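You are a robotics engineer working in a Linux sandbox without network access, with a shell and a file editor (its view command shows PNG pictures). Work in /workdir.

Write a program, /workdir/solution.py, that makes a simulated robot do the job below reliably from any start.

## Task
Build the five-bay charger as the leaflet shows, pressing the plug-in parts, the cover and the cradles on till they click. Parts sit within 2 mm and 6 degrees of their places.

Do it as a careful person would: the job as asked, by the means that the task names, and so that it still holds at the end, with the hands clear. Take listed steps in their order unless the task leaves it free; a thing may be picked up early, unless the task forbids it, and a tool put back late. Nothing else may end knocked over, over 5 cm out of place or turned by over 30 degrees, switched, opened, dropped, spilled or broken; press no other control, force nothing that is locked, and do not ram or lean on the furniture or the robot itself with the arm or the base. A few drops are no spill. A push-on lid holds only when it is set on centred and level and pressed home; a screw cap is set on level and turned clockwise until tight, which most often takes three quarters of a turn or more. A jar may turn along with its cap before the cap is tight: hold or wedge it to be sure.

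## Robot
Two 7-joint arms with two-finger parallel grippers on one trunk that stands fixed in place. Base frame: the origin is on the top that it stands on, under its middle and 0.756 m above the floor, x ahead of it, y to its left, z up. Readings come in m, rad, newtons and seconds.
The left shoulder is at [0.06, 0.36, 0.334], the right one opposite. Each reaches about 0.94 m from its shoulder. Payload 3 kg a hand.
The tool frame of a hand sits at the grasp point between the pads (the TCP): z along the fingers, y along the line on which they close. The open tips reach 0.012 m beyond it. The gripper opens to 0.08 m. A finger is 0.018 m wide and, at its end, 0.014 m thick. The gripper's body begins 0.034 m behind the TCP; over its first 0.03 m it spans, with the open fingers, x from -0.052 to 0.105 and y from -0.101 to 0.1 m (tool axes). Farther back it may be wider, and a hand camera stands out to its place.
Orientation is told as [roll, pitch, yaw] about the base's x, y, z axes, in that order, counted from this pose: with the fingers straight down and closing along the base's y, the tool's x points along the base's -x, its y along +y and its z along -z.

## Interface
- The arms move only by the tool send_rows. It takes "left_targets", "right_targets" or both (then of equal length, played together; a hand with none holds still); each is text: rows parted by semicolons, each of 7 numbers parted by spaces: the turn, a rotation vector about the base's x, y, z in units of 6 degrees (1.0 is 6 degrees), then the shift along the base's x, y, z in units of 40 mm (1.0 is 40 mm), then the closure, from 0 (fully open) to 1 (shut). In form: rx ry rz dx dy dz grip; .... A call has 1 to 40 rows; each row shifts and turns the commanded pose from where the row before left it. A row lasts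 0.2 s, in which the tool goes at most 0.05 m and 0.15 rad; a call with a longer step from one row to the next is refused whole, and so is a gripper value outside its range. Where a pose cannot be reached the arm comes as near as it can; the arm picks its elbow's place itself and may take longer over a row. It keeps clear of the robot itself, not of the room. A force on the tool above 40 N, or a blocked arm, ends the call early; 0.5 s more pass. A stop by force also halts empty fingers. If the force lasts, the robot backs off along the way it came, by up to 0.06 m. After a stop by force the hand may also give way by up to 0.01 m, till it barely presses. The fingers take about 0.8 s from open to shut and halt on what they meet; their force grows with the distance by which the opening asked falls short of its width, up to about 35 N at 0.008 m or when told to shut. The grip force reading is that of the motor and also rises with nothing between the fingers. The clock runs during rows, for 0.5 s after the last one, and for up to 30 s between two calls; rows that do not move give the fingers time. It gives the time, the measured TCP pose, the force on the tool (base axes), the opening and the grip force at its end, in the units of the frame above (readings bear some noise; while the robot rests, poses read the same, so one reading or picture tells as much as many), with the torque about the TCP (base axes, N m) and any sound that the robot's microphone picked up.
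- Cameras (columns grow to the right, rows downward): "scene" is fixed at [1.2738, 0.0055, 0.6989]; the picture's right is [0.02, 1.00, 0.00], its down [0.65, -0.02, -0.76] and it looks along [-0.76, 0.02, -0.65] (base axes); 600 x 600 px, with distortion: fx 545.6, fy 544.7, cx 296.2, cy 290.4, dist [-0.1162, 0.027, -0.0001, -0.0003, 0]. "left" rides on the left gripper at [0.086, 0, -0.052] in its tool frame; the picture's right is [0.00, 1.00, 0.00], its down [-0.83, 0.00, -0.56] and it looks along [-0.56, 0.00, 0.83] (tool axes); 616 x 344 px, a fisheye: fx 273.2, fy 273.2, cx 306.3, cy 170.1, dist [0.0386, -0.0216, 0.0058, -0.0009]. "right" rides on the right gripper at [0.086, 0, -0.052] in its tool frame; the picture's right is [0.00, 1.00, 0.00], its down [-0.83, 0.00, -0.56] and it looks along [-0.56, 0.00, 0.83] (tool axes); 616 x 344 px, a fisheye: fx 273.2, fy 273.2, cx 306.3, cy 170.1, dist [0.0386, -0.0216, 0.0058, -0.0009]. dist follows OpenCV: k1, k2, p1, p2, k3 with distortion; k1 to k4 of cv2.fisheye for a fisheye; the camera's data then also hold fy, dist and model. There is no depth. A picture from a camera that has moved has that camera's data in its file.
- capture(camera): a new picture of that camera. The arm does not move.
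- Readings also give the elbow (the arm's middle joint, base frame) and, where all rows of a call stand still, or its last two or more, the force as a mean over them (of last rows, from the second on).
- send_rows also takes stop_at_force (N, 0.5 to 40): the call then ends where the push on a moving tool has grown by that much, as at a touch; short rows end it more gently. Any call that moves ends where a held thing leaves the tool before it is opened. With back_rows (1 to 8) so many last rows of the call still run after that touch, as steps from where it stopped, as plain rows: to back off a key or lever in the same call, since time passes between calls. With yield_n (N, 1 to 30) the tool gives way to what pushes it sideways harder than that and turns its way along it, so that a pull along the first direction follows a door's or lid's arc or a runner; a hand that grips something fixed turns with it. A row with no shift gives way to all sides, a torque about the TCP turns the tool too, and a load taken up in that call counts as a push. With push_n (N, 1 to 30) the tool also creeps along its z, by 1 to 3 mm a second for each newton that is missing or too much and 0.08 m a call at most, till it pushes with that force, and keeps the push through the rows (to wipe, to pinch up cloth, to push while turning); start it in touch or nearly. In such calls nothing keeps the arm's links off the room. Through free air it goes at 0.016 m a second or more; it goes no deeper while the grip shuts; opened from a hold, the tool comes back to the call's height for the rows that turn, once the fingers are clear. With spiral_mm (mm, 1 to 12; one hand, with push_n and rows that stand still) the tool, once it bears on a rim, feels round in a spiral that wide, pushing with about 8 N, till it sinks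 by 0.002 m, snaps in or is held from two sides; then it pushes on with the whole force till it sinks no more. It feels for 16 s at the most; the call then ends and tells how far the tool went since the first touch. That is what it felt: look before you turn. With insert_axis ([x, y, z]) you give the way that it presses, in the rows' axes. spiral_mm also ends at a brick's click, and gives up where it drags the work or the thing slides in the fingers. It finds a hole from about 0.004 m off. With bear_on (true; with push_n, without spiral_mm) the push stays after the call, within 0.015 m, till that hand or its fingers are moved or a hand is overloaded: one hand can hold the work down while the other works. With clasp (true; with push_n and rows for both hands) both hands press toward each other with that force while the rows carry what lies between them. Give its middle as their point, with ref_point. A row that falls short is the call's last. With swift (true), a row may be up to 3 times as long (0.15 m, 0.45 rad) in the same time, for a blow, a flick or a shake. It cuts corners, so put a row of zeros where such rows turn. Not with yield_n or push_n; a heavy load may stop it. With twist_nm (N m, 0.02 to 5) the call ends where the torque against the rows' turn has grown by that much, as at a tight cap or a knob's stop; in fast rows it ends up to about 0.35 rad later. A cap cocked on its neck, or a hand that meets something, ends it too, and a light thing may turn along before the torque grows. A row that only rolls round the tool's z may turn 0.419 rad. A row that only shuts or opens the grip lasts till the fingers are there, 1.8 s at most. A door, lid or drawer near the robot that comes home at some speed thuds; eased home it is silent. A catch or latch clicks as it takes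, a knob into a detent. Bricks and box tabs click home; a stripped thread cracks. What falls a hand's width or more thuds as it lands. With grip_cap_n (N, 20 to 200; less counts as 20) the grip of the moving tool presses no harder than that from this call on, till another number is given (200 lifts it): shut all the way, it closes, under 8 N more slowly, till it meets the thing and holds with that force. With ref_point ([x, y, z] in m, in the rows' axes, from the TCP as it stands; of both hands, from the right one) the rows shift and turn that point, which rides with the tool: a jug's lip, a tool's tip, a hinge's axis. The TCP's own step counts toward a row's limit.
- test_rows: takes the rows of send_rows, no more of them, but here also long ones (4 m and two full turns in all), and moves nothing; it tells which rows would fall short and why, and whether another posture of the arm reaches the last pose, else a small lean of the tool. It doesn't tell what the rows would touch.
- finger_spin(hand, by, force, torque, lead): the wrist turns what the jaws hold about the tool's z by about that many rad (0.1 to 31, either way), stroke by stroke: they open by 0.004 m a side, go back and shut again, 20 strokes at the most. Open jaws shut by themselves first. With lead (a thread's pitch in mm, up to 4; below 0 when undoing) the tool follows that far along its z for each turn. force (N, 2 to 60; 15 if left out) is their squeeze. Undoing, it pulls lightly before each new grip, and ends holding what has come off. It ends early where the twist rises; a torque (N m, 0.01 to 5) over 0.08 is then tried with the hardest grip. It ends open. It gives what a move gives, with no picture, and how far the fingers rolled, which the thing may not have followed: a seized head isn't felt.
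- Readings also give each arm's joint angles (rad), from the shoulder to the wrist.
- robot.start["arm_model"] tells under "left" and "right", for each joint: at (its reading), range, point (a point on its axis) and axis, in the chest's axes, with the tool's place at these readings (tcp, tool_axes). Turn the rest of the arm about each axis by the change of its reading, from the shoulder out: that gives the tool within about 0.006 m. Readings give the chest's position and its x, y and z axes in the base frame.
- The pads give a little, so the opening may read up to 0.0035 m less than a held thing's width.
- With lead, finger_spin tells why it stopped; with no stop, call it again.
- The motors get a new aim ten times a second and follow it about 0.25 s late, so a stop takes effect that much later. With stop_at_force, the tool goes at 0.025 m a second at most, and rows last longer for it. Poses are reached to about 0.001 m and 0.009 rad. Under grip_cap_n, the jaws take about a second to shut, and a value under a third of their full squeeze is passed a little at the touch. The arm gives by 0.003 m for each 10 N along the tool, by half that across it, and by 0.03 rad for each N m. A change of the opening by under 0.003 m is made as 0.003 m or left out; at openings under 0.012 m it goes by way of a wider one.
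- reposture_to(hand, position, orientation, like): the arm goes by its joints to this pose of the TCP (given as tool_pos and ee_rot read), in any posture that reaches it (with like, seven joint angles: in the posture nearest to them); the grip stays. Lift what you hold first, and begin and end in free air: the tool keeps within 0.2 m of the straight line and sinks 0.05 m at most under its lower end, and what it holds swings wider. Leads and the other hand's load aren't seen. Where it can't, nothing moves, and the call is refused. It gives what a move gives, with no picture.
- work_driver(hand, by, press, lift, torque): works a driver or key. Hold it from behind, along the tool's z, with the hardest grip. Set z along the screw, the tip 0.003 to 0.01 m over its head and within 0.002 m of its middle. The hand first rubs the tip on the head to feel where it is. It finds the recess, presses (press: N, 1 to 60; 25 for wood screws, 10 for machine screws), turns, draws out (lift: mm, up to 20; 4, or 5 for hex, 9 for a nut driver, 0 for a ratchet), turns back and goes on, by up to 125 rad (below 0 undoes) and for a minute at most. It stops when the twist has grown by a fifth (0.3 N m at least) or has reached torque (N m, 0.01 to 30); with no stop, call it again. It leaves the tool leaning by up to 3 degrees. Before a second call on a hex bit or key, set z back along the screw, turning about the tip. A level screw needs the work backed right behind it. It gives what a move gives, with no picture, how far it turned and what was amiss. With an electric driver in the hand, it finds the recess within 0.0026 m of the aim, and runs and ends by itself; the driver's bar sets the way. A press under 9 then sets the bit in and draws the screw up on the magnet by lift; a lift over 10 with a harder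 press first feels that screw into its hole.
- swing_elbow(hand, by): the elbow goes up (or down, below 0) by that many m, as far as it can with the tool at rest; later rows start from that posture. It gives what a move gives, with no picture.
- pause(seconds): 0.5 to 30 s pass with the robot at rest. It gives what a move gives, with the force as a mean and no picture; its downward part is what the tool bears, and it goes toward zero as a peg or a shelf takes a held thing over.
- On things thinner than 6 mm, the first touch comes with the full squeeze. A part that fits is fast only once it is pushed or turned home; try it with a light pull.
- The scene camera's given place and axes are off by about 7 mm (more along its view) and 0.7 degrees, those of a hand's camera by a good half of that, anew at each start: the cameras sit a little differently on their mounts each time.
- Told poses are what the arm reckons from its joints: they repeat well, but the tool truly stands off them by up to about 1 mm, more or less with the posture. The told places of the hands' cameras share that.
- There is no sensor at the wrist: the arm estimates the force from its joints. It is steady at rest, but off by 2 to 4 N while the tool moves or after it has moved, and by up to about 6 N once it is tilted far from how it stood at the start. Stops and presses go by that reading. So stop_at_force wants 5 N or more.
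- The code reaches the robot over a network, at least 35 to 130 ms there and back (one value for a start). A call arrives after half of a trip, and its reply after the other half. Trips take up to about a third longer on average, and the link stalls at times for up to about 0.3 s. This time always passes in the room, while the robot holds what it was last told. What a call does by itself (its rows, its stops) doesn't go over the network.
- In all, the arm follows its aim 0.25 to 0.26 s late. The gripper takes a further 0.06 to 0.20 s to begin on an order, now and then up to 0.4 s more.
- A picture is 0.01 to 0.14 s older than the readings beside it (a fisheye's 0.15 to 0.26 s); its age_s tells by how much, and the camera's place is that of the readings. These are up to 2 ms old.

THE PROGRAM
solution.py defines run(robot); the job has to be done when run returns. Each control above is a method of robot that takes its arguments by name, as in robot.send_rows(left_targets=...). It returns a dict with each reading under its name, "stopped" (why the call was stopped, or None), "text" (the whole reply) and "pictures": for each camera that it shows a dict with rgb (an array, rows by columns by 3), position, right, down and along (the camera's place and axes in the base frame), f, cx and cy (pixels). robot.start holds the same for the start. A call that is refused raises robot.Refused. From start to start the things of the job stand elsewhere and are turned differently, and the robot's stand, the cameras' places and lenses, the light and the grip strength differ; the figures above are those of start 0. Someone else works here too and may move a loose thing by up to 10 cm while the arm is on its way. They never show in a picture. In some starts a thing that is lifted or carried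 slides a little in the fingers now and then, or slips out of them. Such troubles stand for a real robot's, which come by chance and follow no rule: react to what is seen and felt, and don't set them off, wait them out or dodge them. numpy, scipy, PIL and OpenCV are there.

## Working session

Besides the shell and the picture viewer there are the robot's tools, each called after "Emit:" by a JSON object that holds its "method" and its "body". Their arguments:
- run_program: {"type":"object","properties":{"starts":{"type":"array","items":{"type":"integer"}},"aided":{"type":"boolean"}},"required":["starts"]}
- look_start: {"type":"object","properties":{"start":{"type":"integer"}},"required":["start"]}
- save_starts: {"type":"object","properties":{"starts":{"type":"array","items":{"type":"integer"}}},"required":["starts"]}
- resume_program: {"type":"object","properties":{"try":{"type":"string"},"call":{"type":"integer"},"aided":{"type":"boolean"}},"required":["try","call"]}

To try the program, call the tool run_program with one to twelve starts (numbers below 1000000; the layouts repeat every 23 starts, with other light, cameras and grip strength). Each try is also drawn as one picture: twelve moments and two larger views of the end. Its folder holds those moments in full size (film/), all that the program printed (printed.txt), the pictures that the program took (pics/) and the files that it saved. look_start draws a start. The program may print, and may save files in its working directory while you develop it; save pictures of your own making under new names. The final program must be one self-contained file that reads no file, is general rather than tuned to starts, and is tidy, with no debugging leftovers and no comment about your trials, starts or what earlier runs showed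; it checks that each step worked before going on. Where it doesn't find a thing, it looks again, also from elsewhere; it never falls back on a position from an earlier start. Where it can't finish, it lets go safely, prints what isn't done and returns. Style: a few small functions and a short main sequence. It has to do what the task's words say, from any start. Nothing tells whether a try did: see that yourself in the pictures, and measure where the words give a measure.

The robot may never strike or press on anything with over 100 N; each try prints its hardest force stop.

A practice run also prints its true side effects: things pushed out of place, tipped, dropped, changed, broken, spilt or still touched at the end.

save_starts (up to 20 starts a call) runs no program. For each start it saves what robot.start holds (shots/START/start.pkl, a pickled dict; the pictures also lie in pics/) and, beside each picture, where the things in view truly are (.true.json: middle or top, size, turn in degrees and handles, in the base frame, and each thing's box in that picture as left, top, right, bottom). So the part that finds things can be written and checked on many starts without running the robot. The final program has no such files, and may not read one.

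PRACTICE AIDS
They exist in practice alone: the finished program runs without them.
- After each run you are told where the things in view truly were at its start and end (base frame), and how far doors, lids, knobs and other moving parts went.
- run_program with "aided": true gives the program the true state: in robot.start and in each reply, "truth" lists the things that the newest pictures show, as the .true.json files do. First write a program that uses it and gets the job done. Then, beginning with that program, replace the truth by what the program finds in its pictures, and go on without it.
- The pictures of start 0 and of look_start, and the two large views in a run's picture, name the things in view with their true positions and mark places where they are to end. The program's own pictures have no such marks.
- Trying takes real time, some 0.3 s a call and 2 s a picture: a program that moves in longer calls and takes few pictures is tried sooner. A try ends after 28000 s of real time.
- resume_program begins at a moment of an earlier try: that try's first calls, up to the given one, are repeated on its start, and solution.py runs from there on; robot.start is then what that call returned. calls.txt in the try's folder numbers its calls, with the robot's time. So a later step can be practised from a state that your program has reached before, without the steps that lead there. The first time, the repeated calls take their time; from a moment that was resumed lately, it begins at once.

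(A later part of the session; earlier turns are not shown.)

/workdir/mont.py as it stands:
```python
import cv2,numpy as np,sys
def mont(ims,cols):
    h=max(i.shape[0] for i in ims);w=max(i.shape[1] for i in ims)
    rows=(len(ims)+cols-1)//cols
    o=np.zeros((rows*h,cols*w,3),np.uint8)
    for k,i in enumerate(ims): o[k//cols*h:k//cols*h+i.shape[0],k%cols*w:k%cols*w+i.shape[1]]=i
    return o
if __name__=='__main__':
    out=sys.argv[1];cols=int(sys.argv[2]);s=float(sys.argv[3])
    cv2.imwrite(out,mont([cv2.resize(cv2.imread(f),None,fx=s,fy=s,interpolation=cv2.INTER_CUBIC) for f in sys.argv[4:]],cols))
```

View /workdir/v/a.png

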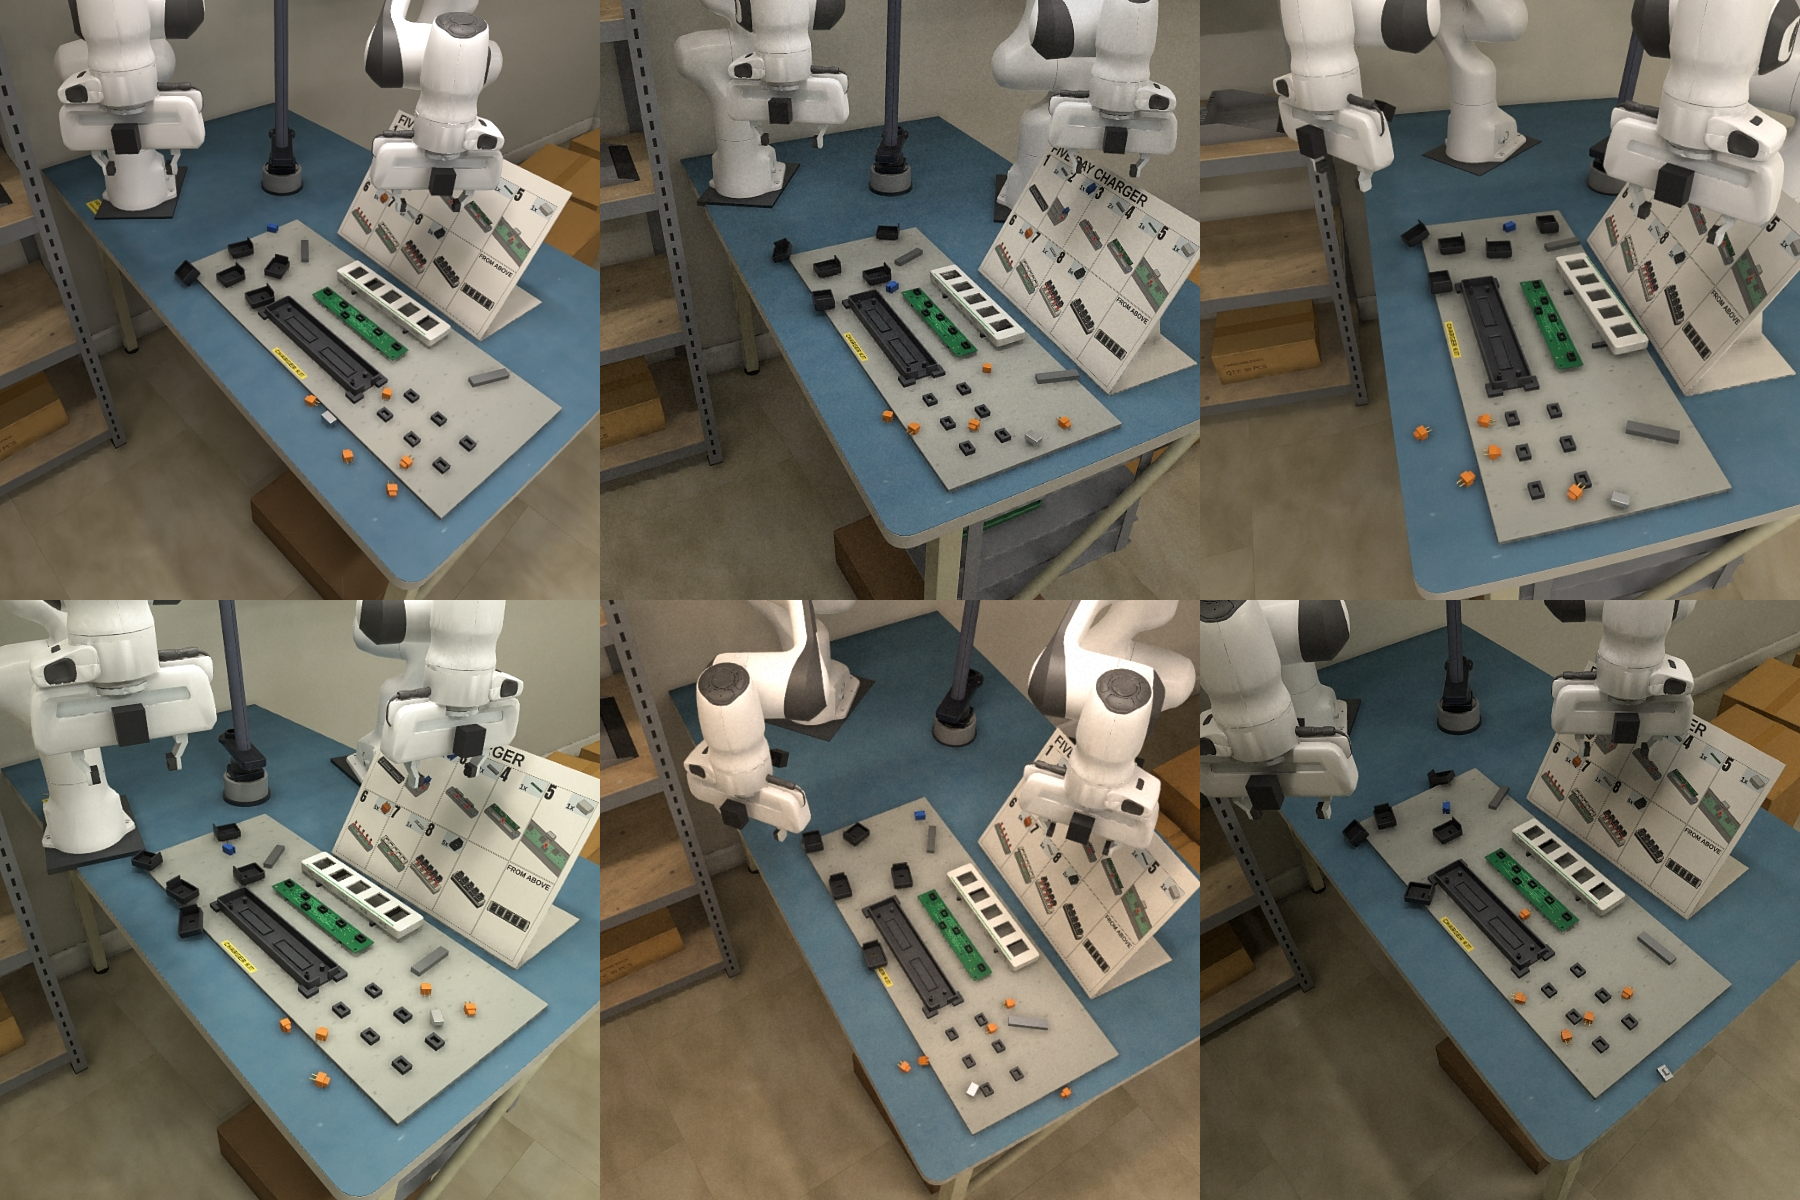

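View /workdir/v/b.png

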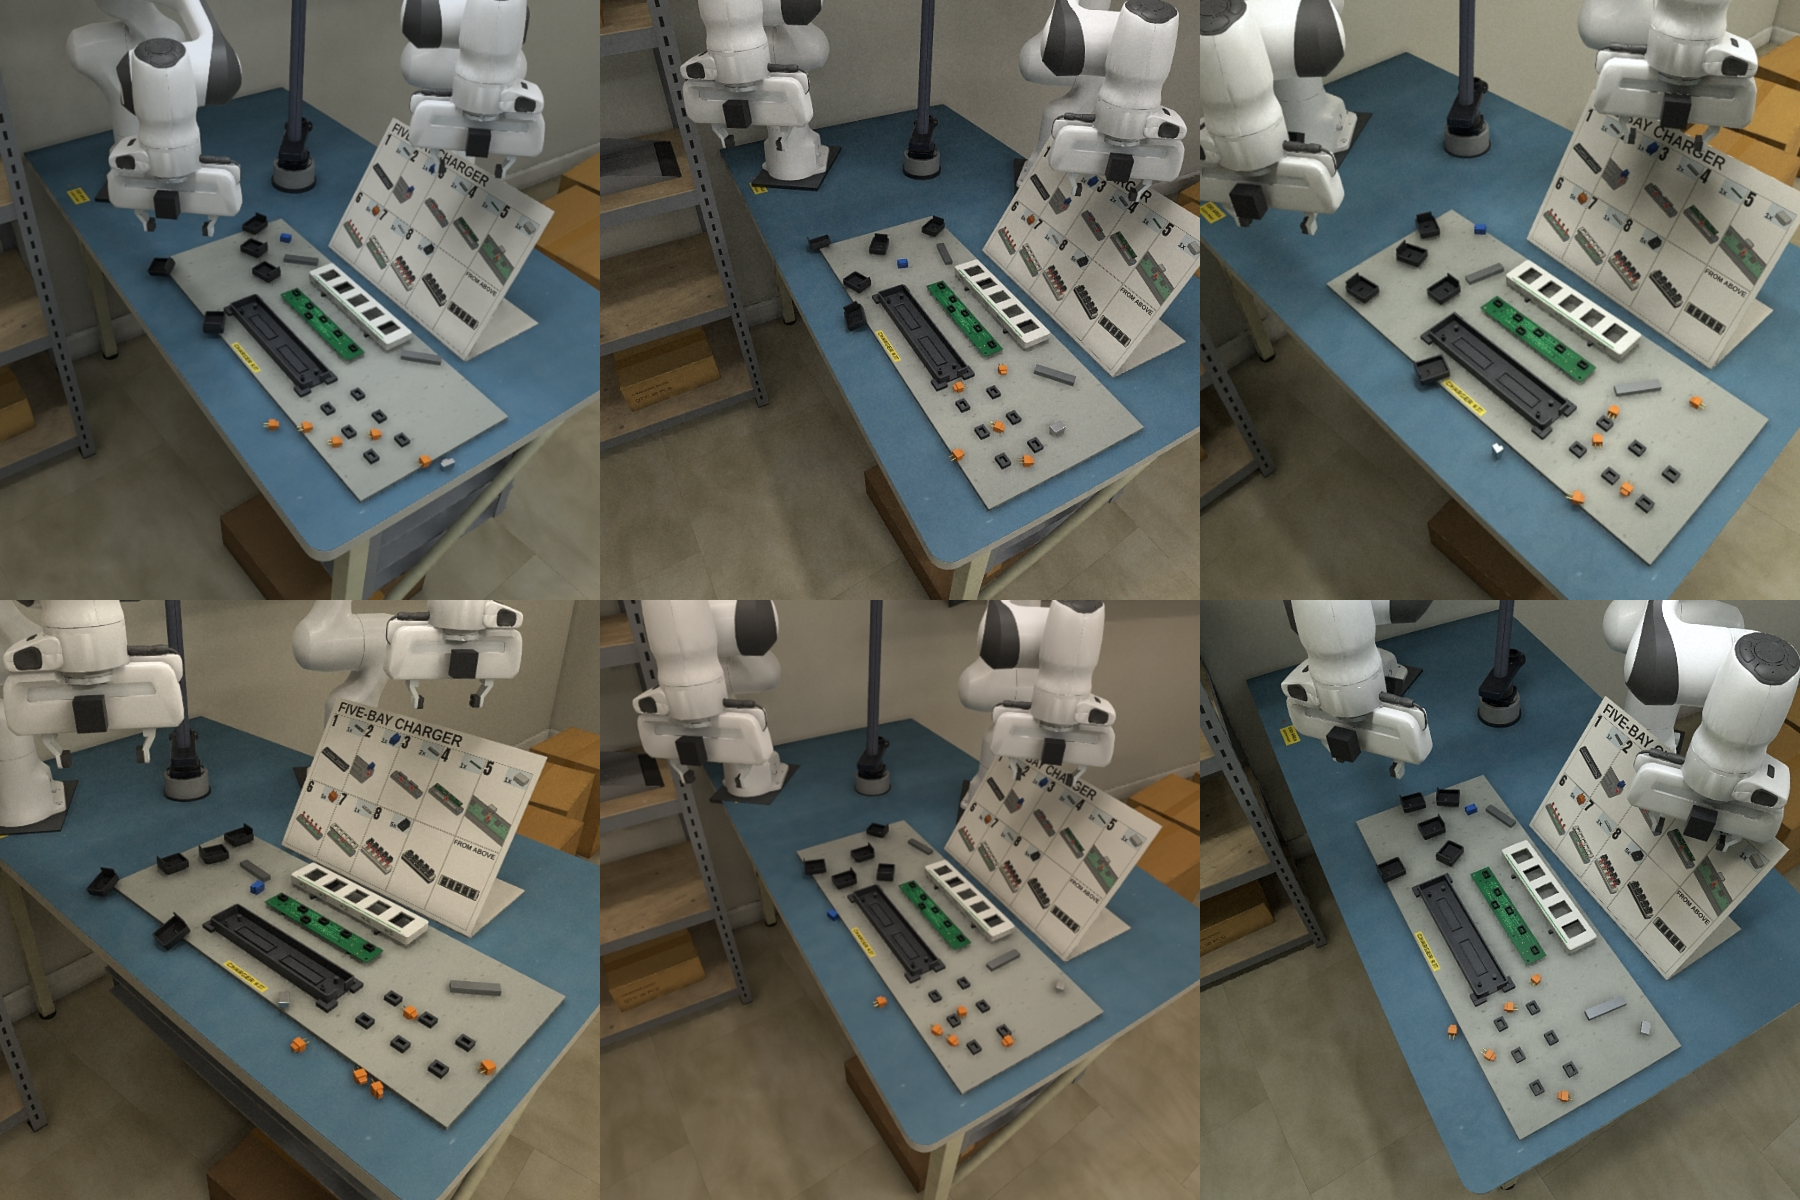

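```bash
cd /workdir; cat > tab.py <<'E'
import json,numpy as np,pickle,sys
for s in map(int,sys.argv[1:]):
    T={}
    for c in ['scene','left','right']:
        for t in json.load(open(f'shots/{s}/pics/000_{c}.true.json'))['things']:
            T[(t['name'],tuple(t['centre']))]=t
    T=list(T.values())
    b=[t for t in T if 'board' in t['name']][0]
    a=np.radians(b['yaw']);R=np.array([[np.cos(a),np.sin(a)],[-np.sin(a),np.cos(a)]])
    d=pickle.load(open(f'shots/{s}/start.pkl','rb'))
    print('==',s,len(T),'board',b['centre'],b['yaw'],'L',d['left_tool_pos'],'R',d['right_tool_pos'],np.round(d['left_ee_rot'],1),np.round(d['right_ee_rot'],1))
    o=''
    for t in T:
        if t is b: continue
        p=R@(np.array(t['centre'][:2])-b['centre'][:2])*1000
        o+=f"{t['name'].split()[-1][:4]}({p[0]:.0f},{p[1]:.0f},{1000*(t['centre'][2]-b['centre'][2]):.0f} y{(t['yaw']-b['yaw']+180)%360-180:.0f}"+(f" t{t['tilt']}" if t['tilt'] else '')+") "
    print(o)
E
python3 tab.py $(seq 0 25)
```

```text
== 0 16 board [0.537, 0.138, 0.016] 37.0 L [0.5053, 0.2404, 0.2407] R [0.5234, -0.2102, 0.3188] [0. 0. 0.] [0. 0. 0.]
inle(-343,58,-5 y118) bar(-234,64,-8 y-38) bar(236,82,-8 y-112) bloc(260,-145,-7 y-178 t90) bloc(274,-189,-16 y-128 t90) bloc(85,-178,-16 y112 t90) bloc(154,-80,-7 y29 t90) bloc(198,-203,-16 y64 t90) modu(129,-181,-15 y1) cove(0,84,1 y0) crad(-160,-106,2 y-11) crad(-249,-114,2 y0) crad(-316,-177,-3 y-90 t34) crad(-315,-47,2 y-13) crad(-214,-24,2 y29) 
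== 1 16 board [0.587, 0.172, 0.014] 33.0 L [0.5114, 0.4357, 0.2898] R [0.5232, -0.0921, 0.3134] [0. 0. 0.] [ 0.  0. -0.]
inle(-134,-27,-5 y27) bar(-228,54,-7 y113) bar(221,105,-7 y74) bloc(182,-180,-15 y47 t90) bloc(230,-160,-6 y24 t90) bloc(313,50,-6 y-79 t90) bloc(155,11,-6 y52 t90) bloc(260,-72,-6 y-145 t90) modu(324,-12,-5 y18) cove(-12,83,2 y0) crad(-143,-163,3 y-101) crad(-248,-117,3 y0) crad(-358,-178,-3 y67 t23) crad(-180,-39,3 y0) crad(-333,54,3 y-32) 
== 2 16 board [0.511, 0.169, 0.019] 51.0 L [0.531, 0.3491, 0.2803] R [0.6594, -0.1113, 0.2507] [0. 0. 0.] [0. 0. 0.]
inle(-294,9,-5 y-155) bar(-213,94,-7 y98) bar(248,68,-7 y61) bloc(258,-186,-15 y27 t90) bloc(178,-142,-6 y153 t90) bloc(311,-60,-5 y-149 t79) bloc(171,-228,-15 y-157 t90) bloc(230,-147,-6 y-10 t90) modu(336,-15,-5 y-123) cove(-27,94,2 y-176) crad(-137,-156,3 y-89) crad(-248,-117,3 y0) crad(-304,-181,-1 y18 t20) crad(-281,84,3 y-93) crad(-215,-32,3 y171) 
== 3 16 board [0.483, -0.034, 0.012] 15.0 L [0.5455, 0.1258, 0.255] R [0.5133, -0.2914, 0.3246] [0. 0. 0.] [ 0. -0.  0.]
inle(-260,-13,-5 y98) bar(-189,43,-7 y123) bar(188,58,-7 y-87) bloc(227,8,-6 y51 t90) bloc(149,-183,-14 y172 t90) bloc(287,30,-6 y-126 t90) bloc(198,-160,-6 y31 t90) bloc(246,-200,-15 y-61 t90) modu(272,-21,-5 y-34) cove(1,84,1 y0) crad(-187,-152,2 y101) crad(-313,17,2 y166) crad(-317,-157,2 y-63) crad(-162,-31,2 y175) crad(-108,-181,-2 y55 t18) 
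== 4 16 board [0.56, 0.217, 0.02] 52.0 L [0.5278, 0.3877, 0.3399] R [0.6809, -0.102, 0.3019] [0. 0. 0.] [0. 0. 0.]
inle(-298,91,-5 y161) bar(-229,81,-7 y147) bar(225,21,-7 y-125) bloc(191,-211,-15 y-66 t90) bloc(200,-175,-10 y158 t50) bloc(362,9,-14 y-103 t90) bloc(176,10,-6 y-17 t90) bloc(204,-45,-6 y-4 t90) modu(287,-132,-5 y123) cove(-0,83,1 y0) crad(-22,-158,2 y81) crad(-197,-146,2 y80) crad(-310,-56,2 y-160) crad(-164,-25,2 y72) crad(-334,-146,2 y-102) 
== 5 16 board [0.55, 0.161, 0.014] 38.0 L [0.4901, 0.2845, 0.2661] R [0.6588, -0.1685, 0.2891] [ 0. -0.  0.] [0. 0. 0.]
inle(-270,2,-5 y-126) bar(-233,107,-7 y-61) bar(228,84,-7 y-177) bloc(255,-94,-6 y32 t90) bloc(258,-139,-6 y68 t90) bloc(41,-42,-6 y-179 t90) bloc(162,-155,-6 y-56 t90) bloc(258,-14,-6 y-169 t90) modu(384,-61,-14 y-9 t180) cove(-0,84,2 y0) crad(-105,-164,2 y-49) crad(-316,-115,2 y73) crad(-318,-182,-3 y-90 t27) crad(-205,-39,2 y0) crad(-357,47,1 y123 t26) 
== 6 16 board [0.531, 0.126, 0.012] 41.0 L [0.5083, 0.3503, 0.3352] R [0.6222, -0.0935, 0.2572] [0. 0. 0.] [0. 0. 0.]
inle(-267,93,-5 y-52) bar(-186,79,-8 y-134) bar(170,97,-8 y44) bloc(154,-200,-16 y-32 t90) bloc(243,-141,-7 y-27 t90) bloc(347,-50,-7 y-10 t90) bloc(264,-81,-7 y-20 t90) bloc(194,-162,-7 y-18 t90) modu(366,-19,-15 y-97 t90) cove(0,84,1 y0) crad(-101,-165,2 y-124) crad(-267,15,2 y-68) crad(-313,-176,-1 y-52 t22) crad(-341,61,2 y22) crad(-182,-6,2 y-76) 
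== 7 16 board [0.605, 0.159, 0.011] 36.0 L [0.5586, 0.3731, 0.2761] R [0.6041, -0.2003, 0.3423] [0. 0. 0.] [0. 0. 0.]
inle(-199,-27,-5 y-17) bar(-192,73,-7 y-14) bar(199,66,-7 y38) bloc(256,-168,-6 y4 t90) bloc(145,-8,-6 y-112 t90) bloc(312,-81,-6 y-28 t90) bloc(146,-94,-6 y171 t90) bloc(241,-84,-6 y-55 t90) modu(289,-2,-5 y92) cove(0,84,2 y0) crad(-182,-141,3 y-67) crad(-358,-160,-1 y168 t20) crad(-278,-47,3 y53) crad(-90,-185,-2 y76 t25) crad(-287,97,3 y30) 
== 8 16 board [0.559, 0.232, 0.019] 55.0 L [0.4579, 0.3803, 0.3382] R [0.6342, -0.1166, 0.2659] [0. 0. 0.] [0. 0. 0.]
inle(-257,123,-5 y-48) bar(-165,46,-7 y75) bar(176,36,-7 y54) bloc(265,-107,-6 y-174 t90) bloc(177,-26,-6 y16 t90) bloc(258,76,-6 y96 t90) bloc(224,-167,-6 y-63 t90) bloc(192,-81,-6 y43 t90) modu(101,-187,-10 y-104 t90) cove(1,85,1 y0) crad(-65,-163,2 y158) crad(-330,55,2 y65) crad(-282,-135,2 y98) crad(-180,-37,2 y0) crad(-289,-18,2 y108) 
== 9 16 board [0.572, 0.206, 0.018] 36.0 L [0.4597, 0.4107, 0.3316] R [0.6084, -0.0773, 0.3251] [0. 0. 0.] [0. 0. 0.]
inle(-150,1,-5 y10) bar(-198,36,-8 y-5) bar(249,50,-8 y-141) bloc(212,-55,-7 y-95 t90) bloc(231,-176,-16 y-114 t90) bloc(337,-65,-7 y-22 t90) bloc(146,-192,-16 y173 t90) bloc(259,-178,-15 y139 t90) modu(82,-158,-6 y-47) cove(-1,84,1 y0) crad(-147,-181,-2 y-4 t22) crad(-287,15,2 y162) crad(-345,-186,-2 y20 t15) crad(-306,91,2 y-7) crad(-312,-60,2 y173) 
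== 10 16 board [0.53, 0.247, 0.02] 40.0 L [0.4601, 0.42, 0.3082] R [0.6453, -0.0996, 0.3442] [0. 0. 0.] [0. 0. 0.]
inle(-100,-178,-14 y104) bar(-216,103,-7 y15) bar(173,47,-7 y-88) bloc(268,-133,-6 y-79 t90) bloc(239,-146,-6 y-69 t90) bloc(316,-55,-6 y178 t90) bloc(141,-196,-15 y-5 t90) bloc(233,-89,-6 y74 t90) modu(273,96,-5 y123) cove(1,84,2 y0) crad(-180,-115,2 y0) crad(-256,-154,2 y163) crad(-322,41,2 y-54) crad(-160,-23,2 y-124) crad(-247,-37,2 y0) 
== 11 16 board [0.557, 0.226, 0.015] 49.0 L [0.4895, 0.4735, 0.2681] R [0.5708, 0.0107, 0.3173] [ 0.  0. -0.] [0. 0. 0.]
inle(-260,57,-5 y179) bar(-217,104,-7 y20) bar(236,57,-7 y-95) bloc(153,-182,-15 y56 t90) bloc(162,-80,-6 y150 t90) bloc(328,-77,-6 y143 t90) bloc(215,-150,-6 y-62 t90) bloc(139,-21,-6 y20 t90) modu(297,93,-5 y137) cove(-0,84,1 y0) crad(-188,-150,2 y-179) crad(-172,-33,2 y-149) crad(-333,-44,2 y172) crad(-311,28,2 y150) crad(-249,-37,2 y0) 
== 12 16 board [0.568, 0.186, 0.017] 45.0 L [0.4752, 0.3175, 0.3437] R [0.5505, -0.1213, 0.3473] [0. 0. 0.] [0. 0. 0.]
inle(-332,-115,-5 y-84) bar(-222,75,-7 y96) bar(226,80,-7 y59) bloc(144,-95,-6 y87 t90) bloc(216,-122,-6 y134 t90) bloc(133,-25,-6 y-124 t90) bloc(178,-195,-15 y-130 t90) bloc(226,-11,-6 y-140 t90) modu(322,-155,-5 y90) cove(1,83,2 y0) crad(-169,-180,-2 y-101 t24) crad(-209,-35,3 y-179) crad(-286,78,3 y-84) crad(-315,-31,3 y-159) crad(-325,-173,1 y-152 t26) 
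== 13 16 board [0.509, 0.116, 0.014] 31.0 L [0.6085, 0.3051, 0.3352] R [0.5728, -0.1663, 0.2655] [ 0.  0. -0.] [0. 0. 0.]
inle(-311,91,-5 y-37) bar(-230,33,-7 y-4) bar(230,75,-7 y55) bloc(186,-193,-15 y-145 t90) bloc(198,-21,-6 y133 t90) bloc(53,-179,-14 y177 t77) bloc(227,-202,-15 y53 t90) bloc(264,-202,-15 y113 t90) modu(294,49,-5 y67) cove(11,87,2 y-9) crad(-180,-116,3 y0) crad(-277,-142,3 y-139) crad(-174,-183,-3 y-89 t24) crad(-198,-35,3 y-34) crad(-253,109,3 y45) 
== 14 16 board [0.553, 0.177, 0.018] 34.0 L [0.5238, 0.356, 0.3222] R [0.6079, -0.1385, 0.2995] [0. 0. 0.] [0. 0. 0.]
inle(-89,-180,-10 y-158 t31) bar(-188,61,-7 y175) bar(231,33,-7 y4) bloc(268,-69,-6 y42 t90) bloc(225,-92,-6 y146 t90) bloc(254,98,-6 y55 t90) bloc(259,-199,-15 y-12 t90) bloc(163,-181,-14 y-179 t90) modu(344,-161,-5 y-118) cove(0,84,2 y0) crad(-186,-79,2 y120) crad(-330,-17,2 y-135) crad(-326,-178,0 y-145 t21) crad(-311,74,2 y3) crad(-240,-158,2 y131) 
== 15 16 board [0.558, 0.174, 0.012] 32.0 L [0.5306, 0.4174, 0.3073] R [0.6527, -0.1479, 0.3168] [0. 0. 0.] [0. 0. 0.]
inle(-267,105,-5 y93) bar(-196,32,-8 y142) bar(230,34,-8 y4) bloc(171,-66,-7 y131 t90) bloc(203,-195,-16 y-13 t90) bloc(308,-181,-15 y-177 t90) bloc(193,-143,-7 y-39 t90) bloc(246,-130,-7 y-86 t90) modu(304,93,-6 y173) cove(30,79,1 y-177) crad(-176,-163,2 y-177) crad(-239,-157,2 y86) crad(-353,-171,-2 y130 t21) crad(-337,53,2 y91) crad(40,-155,2 y90) 
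== 16 16 board [0.518, 0.206, 0.02] 48.0 L [0.5105, 0.4737, 0.3358] R [0.5501, -0.0878, 0.2708] [-0.  0.  0.] [0. 0. 0.]
inle(-232,-135,-5 y-90) bar(-184,71,-8 y-51) bar(249,115,-8 y-160) bloc(154,0,-7 y-180 t90) bloc(189,-183,-15 y-176 t90) bloc(133,-31,-7 y2 t90) bloc(271,-122,-7 y-89 t90) bloc(142,-146,-7 y-29 t90) modu(309,-2,-6 y-22) cove(0,84,1 y0) crad(-116,-181,-1 y35 t18) crad(-364,22,-2 y-48 t17) crad(-314,-175,0 y140 t26) crad(-220,-28,2 y-151) crad(-277,86,2 y147) 
== 17 16 board [0.492, -0.037, 0.012] 14.0 L [0.5481, 0.1141, 0.2808] R [0.477, -0.276, 0.2389] [0. 0. 0.] [0. 0. 0.]
inle(-230,-167,-5 y15) bar(-174,69,-7 y-160) bar(227,105,-7 y-100) bloc(144,-154,-6 y-153 t90) bloc(249,9,-6 y41 t90) bloc(379,-14,-15 y-27 t90) bloc(188,-23,-6 y-180 t90) bloc(150,-47,-6 y-44 t90) modu(338,54,-5 y116) cove(-1,85,1 y0) crad(-180,-116,2 y0) crad(-245,-88,2 y-125) crad(-316,-116,2 y0) crad(75,-176,0 y128 t23) crad(-321,40,2 y-128) 
== 18 16 board [0.59, 0.194, 0.02] 45.0 L [0.5523, 0.3819, 0.278] R [0.6569, -0.0865, 0.3529] [ 0.  0. -0.] [ 0.  0. -0.]
inle(-318,-144,-5 y-169) bar(-177,74,-7 y-122) bar(228,58,-7 y16) bloc(211,-165,-6 y-127 t90) bloc(192,-129,-6 y-157 t90) bloc(335,-69,-6 y-38 t90) bloc(240,-88,-6 y-176 t90) bloc(174,-79,-6 y16 t90) modu(283,109,-5 y13) cove(0,83,1 y0) crad(-180,-115,2 y0) crad(-163,-51,2 y-3) crad(-255,-185,-3 y-78 t25) crad(-52,-184,-3 y-88 t23) crad(-298,26,2 y-26) 
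== 19 16 board [0.54, 0.215, 0.014] 53.0 L [0.4731, 0.476, 0.2813] R [0.4854, -0.0026, 0.2986] [0. 0. 0.] [0. 0. 0.]
inle(-297,2,-5 y-173) bar(-198,39,-7 y-180) bar(177,51,-7 y-112) bloc(155,-82,-6 y37 t90) bloc(204,-22,-6 y163 t90) bloc(292,-160,-6 y73 t90) bloc(235,-154,-6 y-12 t90) bloc(238,-6,-6 y94 t90) modu(327,-59,-5 y111) cove(-0,84,1 y0) crad(-167,-180,-2 y-88 t34) crad(-220,-97,2 y23) crad(-216,-25,2 y4) crad(-306,-51,2 y1) crad(-261,120,2 y58) 
== 20 16 board [0.567, 0.197, 0.015] 46.0 L [0.5301, 0.3749, 0.2402] R [0.6682, -0.1876, 0.2895] [0. 0. 0.] [0. 0. 0.]
inle(-307,-41,-5 y5) bar(-246,57,-8 y-122) bar(211,110,-8 y38) bloc(268,-177,-15 y-175 t90) bloc(201,-85,-7 y-102 t90) bloc(266,119,-7 y-146 t90) bloc(242,-3,-7 y27 t90) bloc(253,-74,-7 y-46 t90) modu(125,-147,-6 y-150) cove(-1,84,1 y0) crad(-179,-117,2 y0) crad(-259,-63,2 y-83) crad(-336,-145,2 y-148) crad(-171,-12,2 y128) crad(-363,1,-2 y-44 t18) 
== 21 16 board [0.565, 0.207, 0.015] 49.0 L [0.5385, 0.3994, 0.3383] R [0.6137, -0.121, 0.2417] [0. 0. 0.] [0. 0. 0.]
inle(-298,-132,-5 y112) bar(-181,84,-8 y94) bar(227,60,-8 y-175) bloc(238,-149,-7 y-164 t90) bloc(233,-4,-7 y65 t90) bloc(364,-62,-15 y-95 t90) bloc(206,-202,-16 y106 t90) bloc(268,-191,-16 y75 t90) modu(331,34,-6 y-159) cove(-0,84,1 y0) crad(-180,-128,2 y89) crad(-292,-60,2 y-140) crad(-315,19,2 y96) crad(-198,-12,2 y31) crad(-256,103,2 y-39) 
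== 22 16 board [0.53, 0.208, 0.021] 45.0 L [0.5101, 0.4373, 0.2652] R [0.6421, -0.0162, 0.3376] [0. 0. 0.] [0. 0. 0.]
inle(-260,90,-5 y-112) bar(-250,133,-7 y0) bar(248,54,-7 y101) bloc(206,-115,-6 y81 t90) bloc(267,-106,-6 y84 t90) bloc(297,-74,-6 y89 t90) bloc(269,-180,-14 y-179 t90) bloc(179,-25,-6 y98 t90) modu(315,48,-5 y-104) cove(1,84,2 y0) crad(-181,-115,2 y0) crad(-343,-40,2 y-71) crad(-326,-165,2 y-17) crad(-156,3,2 y-75) crad(-249,-14,2 y169) 
== 23 16 board [0.537, 0.138, 0.017] 37.0 L [0.5544, 0.2632, 0.2925] R [0.6158, -0.2248, 0.3129] [0. 0. 0.] [0. 0. 0.]
inle(-343,58,-5 y118) bar(-234,64,-7 y-38) bar(236,82,-7 y-112) bloc(260,-145,-6 y-178 t90) bloc(274,-189,-15 y-128 t90) bloc(85,-178,-15 y112 t90) bloc(154,-80,-6 y29 t90) bloc(198,-203,-15 y64 t90) modu(129,-181,-14 y1) cove(1,84,1 y0) crad(-160,-106,2 y-11) crad(-249,-114,2 y0) crad(-316,-177,-2 y-90 t34) crad(-315,-47,2 y-13) crad(-214,-24,2 y29) 
== 24 16 board [0.587, 0.172, 0.017] 33.0 L [0.5474, 0.39, 0.2581] R [0.6542, -0.1015, 0.301] [0. 0. 0.] [0. 0. 0.]
inle(-134,-27,-5 y27) bar(-228,54,-7 y113) bar(221,105,-7 y74) bloc(183,-179,-15 y47 t90) bloc(230,-160,-6 y24 t90) bloc(313,50,-6 y-79 t90) bloc(155,11,-6 y52 t90) bloc(259,-71,-6 y-145 t90) modu(324,-11,-5 y18) cove(-12,83,1 y0) crad(-143,-163,2 y-101) crad(-248,-117,2 y0) crad(-358,-178,-3 y67 t23) crad(-180,-39,2 y0) crad(-333,54,2 y-32) 
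== 25 16 board [0.511, 0.169, 0.02] 51.0 L [0.5171, 0.3427, 0.3254] R [0.6751, -0.124, 0.2569] [0. 0. 0.] [0. 0. 0.]
inle(-294,9,-5 y-155) bar(-213,94,-7 y98) bar(248,68,-7 y61) bloc(258,-186,-15 y27 t90) bloc(178,-142,-6 y153 t90) bloc(311,-60,-5 y-149 t79) bloc(171,-228,-15 y-157 t90) bloc(230,-147,-6 y-10 t90) modu(336,-15,-5 y-123) cove(-27,94,1 y-176) crad(-137,-156,2 y-89) crad(-248,-117,2 y0) crad(-304,-181,-1 y18 t20) crad(-281,84,2 y-93) crad(-215,-32,2 y171) 
```

Emit:
{"method": "look_start", "body": {"start": 9}}

```text
clock: 0.0
left_tool_pos: [0.4597, 0.4107, 0.3316]
left_ee_rot: [0.0, 0.0, 0.0]
left_ft_force: [0.0, 0.0, 0.0]
left_wrist_torque: [0.0, 0.0, 0.0]
left_opening: 0.0802
left_grasp_force: 0.0
left_joint angles: [-0.143, -0.442, 0.016, 2.524, 0.007, 1.059, -0.133]
left_elbow: [0.0011, 0.35, 0.655]
right_tool_pos: [0.6084, -0.0773, 0.3251]
right_ee_rot: [0.0, 0.0, 0.0]
right_ft_force: [0.0, 0.0, 0.0]
right_wrist_torque: [0.0, 0.0, 0.0]
right_opening: 0.0802
right_grasp_force: 0.0
right_joint angles: [0.377, 0.215, 0.106, 1.808, -0.024, 1.119, 0.494]
right_elbow: [0.194, -0.2981, 0.625]
chest position: [-0.0002, -0.0, 0.3342]
chest axes: [[1.0, -0.0003, 0.0], [0.0003, 1.0, 0.0], [0.0, 0.0, 1.0]]
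pictures: runs/003_start9/pics/000_scene.png, runs/003_start9/pics/000_right.png, runs/003_start9/pics/000_left.png
```

```bash
cd /workdir; mkdir -p dev; cat > dev/ex_base.py <<'E'
import numpy as np, cv2, pickle, time, os
from scipy.spatial.transform import Rotation as Rot
R0=np.diag([-1.,1,-1])
def Rz(a): return Rot.from_rotvec([0,0,a]).as_matrix()
def Rv(v): return Rot.from_rotvec(v).as_matrix()
def unit(v): v=np.asarray(v,float); return v/np.linalg.norm(v)
class Bot:
    def __init__(s,robot):
        s.r=robot; s.last=robot.start; s.grip={h:float(np.clip(1-robot.start[h+'_opening']/0.08,0,1)) for h in('left','right')}; s.shots=[]
    def pose(s,h):
        return np.array(s.last[h+'_tool_pos']),Rot.from_euler('xyz',s.last[h+'_ee_rot']).as_matrix()@R0
    def move(s,h,p=None,R=None,grip=None,step=0.045,rstep=0.14,hold=0,**kw):
        p0,Ra=s.pose(h)
        if p is None:p=p0
        if R is None:R=Ra
        if grip is not None:s.grip[h]=grip
        rv=Rot.from_matrix(R@Ra.T).as_rotvec(); d=np.array(p)-p0
        n=int(max(1,np.ceil(np.linalg.norm(d)/step),np.ceil(np.linalg.norm(rv)/rstep)))
        row=' '.join('%.5f'%v for v in [*(rv/n/np.radians(6)),*(d/n/0.04),s.grip[h]])
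        rows=[row]*n+['0 0 0 0 0 0 %.4f'%s.grip[h]]*hold
        while rows:
            s.last=s.r.send_rows(**{h+'_targets':';'.join(rows[:40])},**kw); rows=rows[40:]
            if s.last['stopped']: print('STOP',s.last['stopped']);break
        p1,R1=s.pose(h)
        print(h,'t',s.last['clock'],'err mm',np.round((p1-p)*1000,1),'deg',np.round(np.degrees(Rot.from_matrix(R1@R.T).as_rotvec()),2),'F',s.last[h+'_ft_force'],'open',s.last[h+'_opening'])
        return s.last
    def shot(s,c,tag=''):
        r=s.r.capture(camera=c); s.shots.append((tag,c,r)); return r
    def save(s):
        pickle.dump(s.shots,open('shots.pkl','wb'))
    def look(s,h,target,dist,yaw,elev,tag=''):
        """camera looks at target from dist, heading yaw, looking down by elev"""
        along=Rz(yaw)@np.array([np.cos(elev),0,-np.sin(elev)])
        R=Rz(yaw)@Rv([0,elev-np.arctan2(.8278,.5611),0])@R0
        p=np.array(target)-along*dist-R@np.array([.086,0,-.052])
        s.move(h,p,R)
        return s.shot(h,tag)
E
cat > dev/e1.py <<'E'
def run(robot):
    b=Bot(robot); print(os.getcwd(), os.listdir('.'), os.cpu_count())
    T=robot.start['truth']; print(T)
    if isinstance(T,dict): T=T['things']
    bd=[t for t in T if 'board' in t['name']][0]
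    a=np.radians(bd['yaw']); o=np.array(bd['centre'])
    K=lambda x,y,z=0:o+Rz(a)@np.array([x,y,z])/1000
    t0=time.time()
    r=b.move('right',[0.45,-0.3,0.33]); print(r['text']); print(r.keys(), r['pictures'].keys(), time.time()-t0)
    b.move('left',K(0,0,300),Rz(a+np.pi/2)@R0)
    r=b.look('left',K(0,210,110),0.26,a+np.pi/2,0.7,'leaf'); print(r['text']); print(r.keys(), time.time()-t0)
    b.shot('scene')
    for x in (-140,-70,0,70,140):
        b.look('left',K(x,230,150),0.17,a+np.pi/2,0.6,'leaf')
    for x in (140,70,0,-70,-140):
        b.look('left',K(x,190,60),0.17,a+np.pi/2,0.7,'leaf')
    b.move('left',K(0,0,200),Rz(a+np.pi/2)@R0)
    b.save()
    print(time.time()-t0)
E
cat dev/ex_base.py dev/e1.py > solution.py
```

```text
(no output)
```

View /workdir/runs/003_start9/pics/000_scene.png

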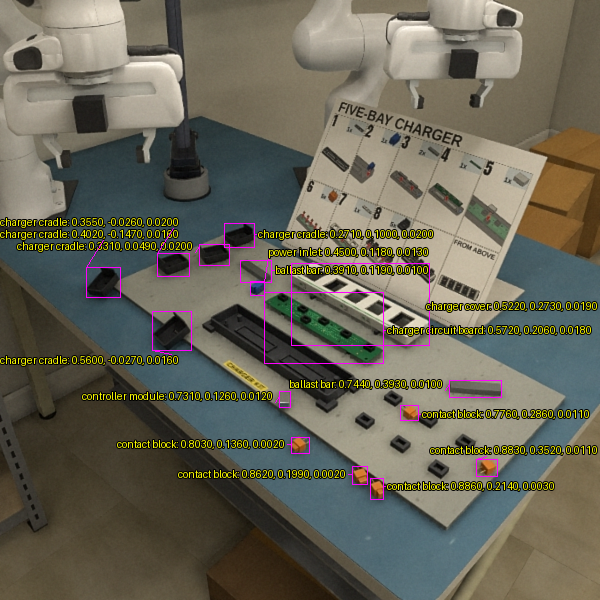

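```bash
cd /workdir; cat > camlib.py <<'E'
import numpy as np, cv2, pickle, json
from scipy.spatial.transform import Rotation as Rot
def Rz(a): return Rot.from_rotvec([0,0,a]).as_matrix()
class Cam:
    def __init__(s,p):
        s.rgb=p['rgb']; s.o=np.array(p['position'],float)
        U,_,V=np.linalg.svd(np.c_[p['right'],p['down'],p['along']]); s.R=U@V
        s.K=np.array([[p['f'],0,p['cx']],[0,p.get('fy',p['f']),p['cy']],[0,0,1.]]); s.d=np.array(p['dist'],float); s.fish=p['model']=='fisheye'
    def proj(s,P):
        Q=(np.asarray(P,float)-s.o)@s.R; x,y,z=Q[...,0],Q[...,1],Q[...,2]; d=s.d
        if s.fish:
            r=np.hypot(x,y)+1e-12; t=np.arctan2(r,z); t2=t*t; k=t*(1+t2*(d[0]+t2*(d[1]+t2*(d[2]+t2*d[3]))))/r; u,v=x*k,y*k
        else:
            x,y=x/z,y/z; r2=x*x+y*y; k=1+r2*(d[0]+r2*(d[1]+r2*d[4])); u=x*k+2*d[2]*x*y+d[3]*(r2+2*x*x); v=y*k+d[2]*(r2+2*y*y)+2*d[3]*x*y
        return np.stack([u*s.K[0,0]+s.K[0,2],v*s.K[1,1]+s.K[1,2]],-1)
    def ray(s,uv):
        uv=np.asarray(uv,float).reshape(-1,1,2)
        n=(cv2.fisheye.undistortPoints if s.fish else cv2.undistortPoints)(uv,s.K,s.d).reshape(-1,2)
        d=np.c_[n,np.ones(len(n))]@s.R.T
        return d/np.linalg.norm(d,axis=1)[:,None]
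    def onz(s,uv,z):
        d=s.ray(uv); return s.o+d*((z-s.o[2])/d[:,2])[:,None]
def truth(s):
    T={}
    for c in ['scene','left','right']:
        for t in json.load(open(f'/workdir/shots/{s}/pics/000_{c}.true.json'))['things']:
            T[(t['name'],tuple(t['centre']))]=t
    return list(T.values())
E
python3 - <<'E'
from camlib import *
d=pickle.load(open('shots/9/start.pkl','rb')); c=Cam(d['pictures']['scene'])
b=[t for t in truth(9) if 'board' in t['name']][0]; R=Rz(np.radians(b['yaw'])); o=np.array(b['centre'])
k=lambda P:np.round((P-o)@R*1000)
print(k(c.onz([[476,337],[283,245],[524,288]],-.004)))
for z in (.15,.18,.2,.22,.24): print(z,k(c.onz([[546,155],[339,101]],z)))
print('mat',k(c.onz([[446,525],[565,399],[250,220],[115,275]],.005)))
E
```

```text
[[ 174.  166.  -22.]
 [-257.  151.  -22.]
 [ 158.  353.  -22.]]
0.15 [[  43.  599.  132.]
 [-485.  559.  132.]]
0.18 [[  75.  521.  162.]
 [-418.  484.  162.]]
0.2 [[  97.  469.  182.]
 [-374.  433.  182.]]
0.22 [[ 118.  417.  202.]
 [-329.  383.  202.]]
0.24 [[ 140.  365.  222.]
 [-284.  333.  222.]]
mat [[ 345. -168.  -13.]
 [ 347.  122.  -13.]
 [-371.  164.  -13.]
 [-380. -153.  -13.]]
```

```bash
cd /workdir; cat > dev/e1.py <<'E'
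def run(robot):
    b=Bot(robot); print(os.getcwd(), os.listdir('.'), os.cpu_count())
    T=robot.start['truth']; print(T)
    if isinstance(T,dict): T=T['things']
    bd=[t for t in T if 'board' in t['name']][0]
    a=np.radians(bd['yaw']); o=np.array(bd['centre'])
    K=lambda x,y,z=0:o+Rz(a)@np.array([x,y,z])/1000
    t0=time.time()
    r=b.move('right',[0.45,-0.3,0.33]); print(r['text']); print(r.keys(), r['pictures'].keys(), time.time()-t0)
    b.move('left',K(0,0,320),Rz(a+np.pi/2)@R0)
    r=b.look('left',K(-30,222,110),0.28,a+np.pi/2,0.6,'leaf'); print(r['text']); print(r.keys(), time.time()-t0)
    b.shot('scene')
    for x in (-200,-120,-35,50,130):
        b.look('left',K(x,245,160),0.14,a+np.pi/2,0.55,'leaf')
    for x in (130,50,-35,-120,-200):
        b.look('left',K(x,190,45),0.15,a+np.pi/2,0.65,'leaf')
    b.move('left',K(0,0,200),Rz(a+np.pi/2)@R0)
    b.save()
    print(time.time()-t0)
E
cat dev/ex_base.py dev/e1.py > solution.py
```

```text
(no output)
```

Emit:
{"method": "run_program", "body": {"starts": [9], "aided": true}}

```text
start 9: the program ran to its end; ended at 22 s after 26 calls; force stops 0; side effects: none; picture: runs/004_start9/film.png
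truly, at the start (base frame, m): power inlet middle [0.45, 0.118, 0.013], turned 46.0 degrees; ballast bar middle [0.391, 0.119, 0.01], turned 31.0 degrees; ballast bar middle [0.744, 0.393, 0.01], turned -105.0 degrees; charger circuit board middle [0.572, 0.206, 0.018], turned 36.0 degrees; contact block middle [0.776, 0.286, 0.011], turned -59.0 degrees; contact block middle [0.862, 0.199, 0.002], turned -78.0 degrees; contact block middle [0.883, 0.352, 0.011], turned 14.0 degrees; contact block middle [0.803, 0.136, 0.002], turned -151.0 degrees; contact block middle [0.886, 0.214, 0.003], turned 175.0 degrees; controller module middle [0.731, 0.126, 0.012], turned -11.0 degrees; charger cover middle [0.522, 0.273, 0.019], turned 36.0 degrees; charger cradle middle [0.56, -0.027, 0.016], turned 32.0 degrees; charger cradle middle [0.331, 0.049, 0.02], turned -162.0 degrees; charger cradle middle [0.402, -0.147, 0.016], turned 56.0 degrees; charger cradle middle [0.271, 0.1, 0.02], turned 29.0 degrees; charger cradle middle [0.355, -0.026, 0.02], turned -151.0 degrees
truly, at the end (base frame, m): power inlet middle [0.45, 0.118, 0.013], turned 46.0 degrees; ballast bar middle [0.391, 0.119, 0.01], turned 31.0 degrees; ballast bar middle [0.744, 0.393, 0.01], turned -105.0 degrees; charger circuit board middle [0.572, 0.206, 0.018], turned 36.0 degrees; contact block middle [0.776, 0.286, 0.011], turned -59.0 degrees; contact block middle [0.862, 0.199, 0.002], turned -78.0 degrees; contact block middle [0.883, 0.352, 0.011], turned 14.0 degrees; contact block middle [0.803, 0.136, 0.002], turned -151.0 degrees; contact block middle [0.886, 0.214, 0.003], turned 175.0 degrees; controller module middle [0.731, 0.126, 0.012], turned -11.0 degrees; charger cover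 middle [0.522, 0.273, 0.019], turned 36.0 degrees; charger cradle middle [0.56, -0.027, 0.016], turned 32.0 degrees; charger cradle middle [0.331, 0.049, 0.02], turned -162.0 degrees; charger cradle middle [0.402, -0.147, 0.016], turned 56.0 degrees; charger cradle middle [0.271, 0.1, 0.02], turned 29.0 degrees; charger cradle middle [0.355, -0.026, 0.02], turned -151.0 degrees
598, 0.4107, 0.3316]
left_ee_rot: [0.0, 0.0, 0.0]
left_ft_force: [0.1, -0.2, -0.1]
left_wrist_torque: [0.03, 0.04, -0.07]
left_opening: 0.0802
left_grasp_force: 0.1
left_joint angles: [-0.143, -0.44, 0.016, 2.524, 0.009, 1.059, -0.133]
left_elbow: [0.0011, 0.35, 0.655]
right_tool_pos: [0.4495, -0.2998, 0.3298]
right_ee_rot: [0.004, -0.002, 0.0]
right_ft_force: [3.3, 0.4, -0.9]
right_wrist_torque: [-0.15, 0.25, 0.11]
right_opening: 0.0802
right_grasp_force: 0.0
right_joint angles: [0.215, -0.469, -0.058, 2.553, -0.028, 1.056, 0.176]
right_elbow: [-0.0071, -0.38, 0.653]
right joints allow a turn about the tool's z of: [2.793, -4.712]
chest position: [-0.0002, -0.0, 0.3342]
chest axes: [[1.0, -0.0001, 0.0], [0.0001, 1.0, 0.0], [0.0, 0.0, 1.0]]
dict_keys(['stopped', 'text', 'clock', 'left_tool_pos', 'left_ee_rot', 'left_ft_force', 'left_wrist_torque', 'left_opening', 'left_grasp_force', 'left_joint angles', 'left_elbow', 'right_tool_pos', 'right_ee_rot', 'right_ft_force', 'right_wrist_torque', 'right_opening', 'right_grasp_force', 'right_joint angles', 'right_elbow', "right joints allow a turn about the tool's z of", 'chest position', 'chest axes', 'truth', 'pictures']) dict_keys([]) 1.1426212787628174
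left t 6.3 err mm [-0.5  0.3 -0.1] deg [ 0.32 -0.05  0.11] F [-0.7, -1.5, -0.3] open 0.0802
left t 7.5 err mm [-0.8 -0.4  0.5] deg [-0.44 -0.19 -0.19] F [-0.5, -0.4, 0.5] open 0.0802
taken
dict_keys(['stopped', 'text', 'taken', 'truth', 'pictures']) 5.615131616592407
left t 9.3 err mm [ 0.6  0.3 -0.3] deg [-0.18 -0.26  0.06] F [1.0, 0.8, 0.0] open 0.0802
left t 10.8 err mm [0.2 0.6 0.3] deg [0.06 0.49 0.27] F [-0.8, -0.3, 0.7] open 0.0802
left t 11.9 err mm [-0.1 -0.9 -0.6] deg [0.16 0.25 0.21] F [-1.9, 0.9, -1.2] open 0.0802
left t 13.0 err mm [-0.3 -0.1  0.5] deg [ 0.01 -0.12 -0.17] F [-1.4, -0.9, -1.2] open 0.0802
left t 14.2 err mm [ 0.   0.7 -1. ] deg [ 0.16 -0.14 -0.22] F [0.6, 1.7, -2.9] open 0.0802
left t 15.5 err mm [ 0.2 -0.6 -0.4] deg [ 0.16  0.25 -0.03] F [1.4, 2.4, 0.0] open 0.0802
left t 16.6 err mm [-0.6  0.   1.2] deg [-0.11 -0.55  0.04] F [-2.1, -1.2, -0.7] open 0.0802
left t 17.7 err mm [-0.  -0.3 -0.3] deg [0.04 0.03 0.11] F [-3.0, 0.0, -2.2] open 0.0802
left t 18.9 err mm [-0.2  0.4 -0.1] deg [0.04 0.03 0.11] F [-1.3, -0.9, -0.3] open 0.0802
left t 20.0 err mm [ 0.2  0.6 -0.6] deg [-0.12  0.05  0.03] F [-0.1, -0.7, 0.6] open 0.0802
left t 22.1 err mm [ 0.7 -0.4  1. ] deg [ 0.09  0.07 -0.41] F [-1.8, -1.4, -1.4] open 0.0802
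18.116495847702026
```

```bash
cd /workdir; ls -R runs/004_start9 | head -70; head -c 600 runs/004_start9/printed.txt; cat runs/004_start9/calls.txt | cut -c1-200 | head; python3 - <<'E'
import pickle,cv2
from mont import mont
S=pickle.load(open('runs/004_start9/shots.pkl','rb'))
ims=[r['pictures'][c]['rgb'][::-1,::-1,::-1] for t,c,r in S if c=='left']
print({k:v for k,v in S[0][2]['pictures']['left'].items() if k!='rgb'})
cv2.imwrite('v/a.png',cv2.resize(ims[0],None,fx=3,fy=3,interpolation=cv2.INTER_CUBIC))
cv2.imwrite('v/b.png',mont([cv2.resize(i[20:320,190:430],None,fx=3,fy=3,interpolation=cv2.INTER_CUBIC) for i in ims[1:6]],3))
cv2.imwrite('v/c.png',mont([cv2.resize(i[20:320,190:430],None,fx=3,fy=3,interpolation=cv2.INTER_CUBIC) for i in ims[6:11][::-1]],3))
E
```

```text
runs/004_start9:
calls.txt
film
film.png
pics
printed.txt
shots.pkl
solution.py

runs/004_start9/film:
00_0s.png
01_0s.png
02_6s.png
03_6s.png
04_8s.png
05_8s.png
06_13s.png
07_13s.png
08_19s.png
09_19s.png
10_22s.png
11_22s.png

runs/004_start9/pics:
000_left.json
000_left.png
000_right.json
000_right.png
000_scene.json
000_scene.png
005_left.json
005_left.png
006_scene.json
006_scene.png
008_left.json
008_left.png
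010_left.json
010_left.png
012_left.json
012_left.png
015_left.json
015_left.png
017_left.json
017_left.png
019_left.json
019_left.png
021_left.json
021_left.png
023_left.json
023_left.png
026_left.json
026_left.png
028_left.json
028_left.png
/workdir/runs/004_start9 ['.link', 'solution.py', 'printed.txt', 'pics'] 2
[{'name': 'power inlet', 'centre': [0.45, 0.118, 0.013], 'size': [0.014, 0.022, 0.015], 'yaw': 46.0, 'tilt': 0, 'foot_top_z': [0.005, 0.02]}, {'name': 'ballast bar', 'centre': [0.391, 0.119, 0.01], 'size': [0.07, 0.016, 0.01], 'yaw': 31.0, 'tilt': 0, 'foot_top_z': [0.005, 0.015]}, {'name': 'ballast bar', 'centre': [0.744, 0.393, 0.01], 'size': [0.07, 0.016, 0.01], 'yaw': -105.0, 'tilt': 0, 'foot_top_z': [0.005, 0.015]}, {'name': 'charger circuit board', 'centre': [0.572, 0.206, 0.018], 'size': [0.218, 0.04, 0.009], 'yaw1 2.0 s send_rows
2 6.3 s send_rows
3 7.5 s send_rows
4 7.6 s capture
5 7.7 s capture
6 9.3 s send_rows
7 9.4 s capture
8 10.8 s send_rows
9 10.9 s capture
10 11.9 s send_rows
{'position': array([0.5525, 0.1797, 0.2879]), 'right': array([-0.8117, -0.5842,  0.0032]), 'down': array([-0.3309,  0.4641,  0.8217]), 'along': array([-0.4815,  0.6658, -0.57  ]), 'f': 273.2, 'cx': 306.3, 'cy': 170.1, 'fy': 273.2, 'dist': array([ 0.0386, -0.0216,  0.0058, -0.0009]), 'model': 'fisheye', 'age_s': 0.233}
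```

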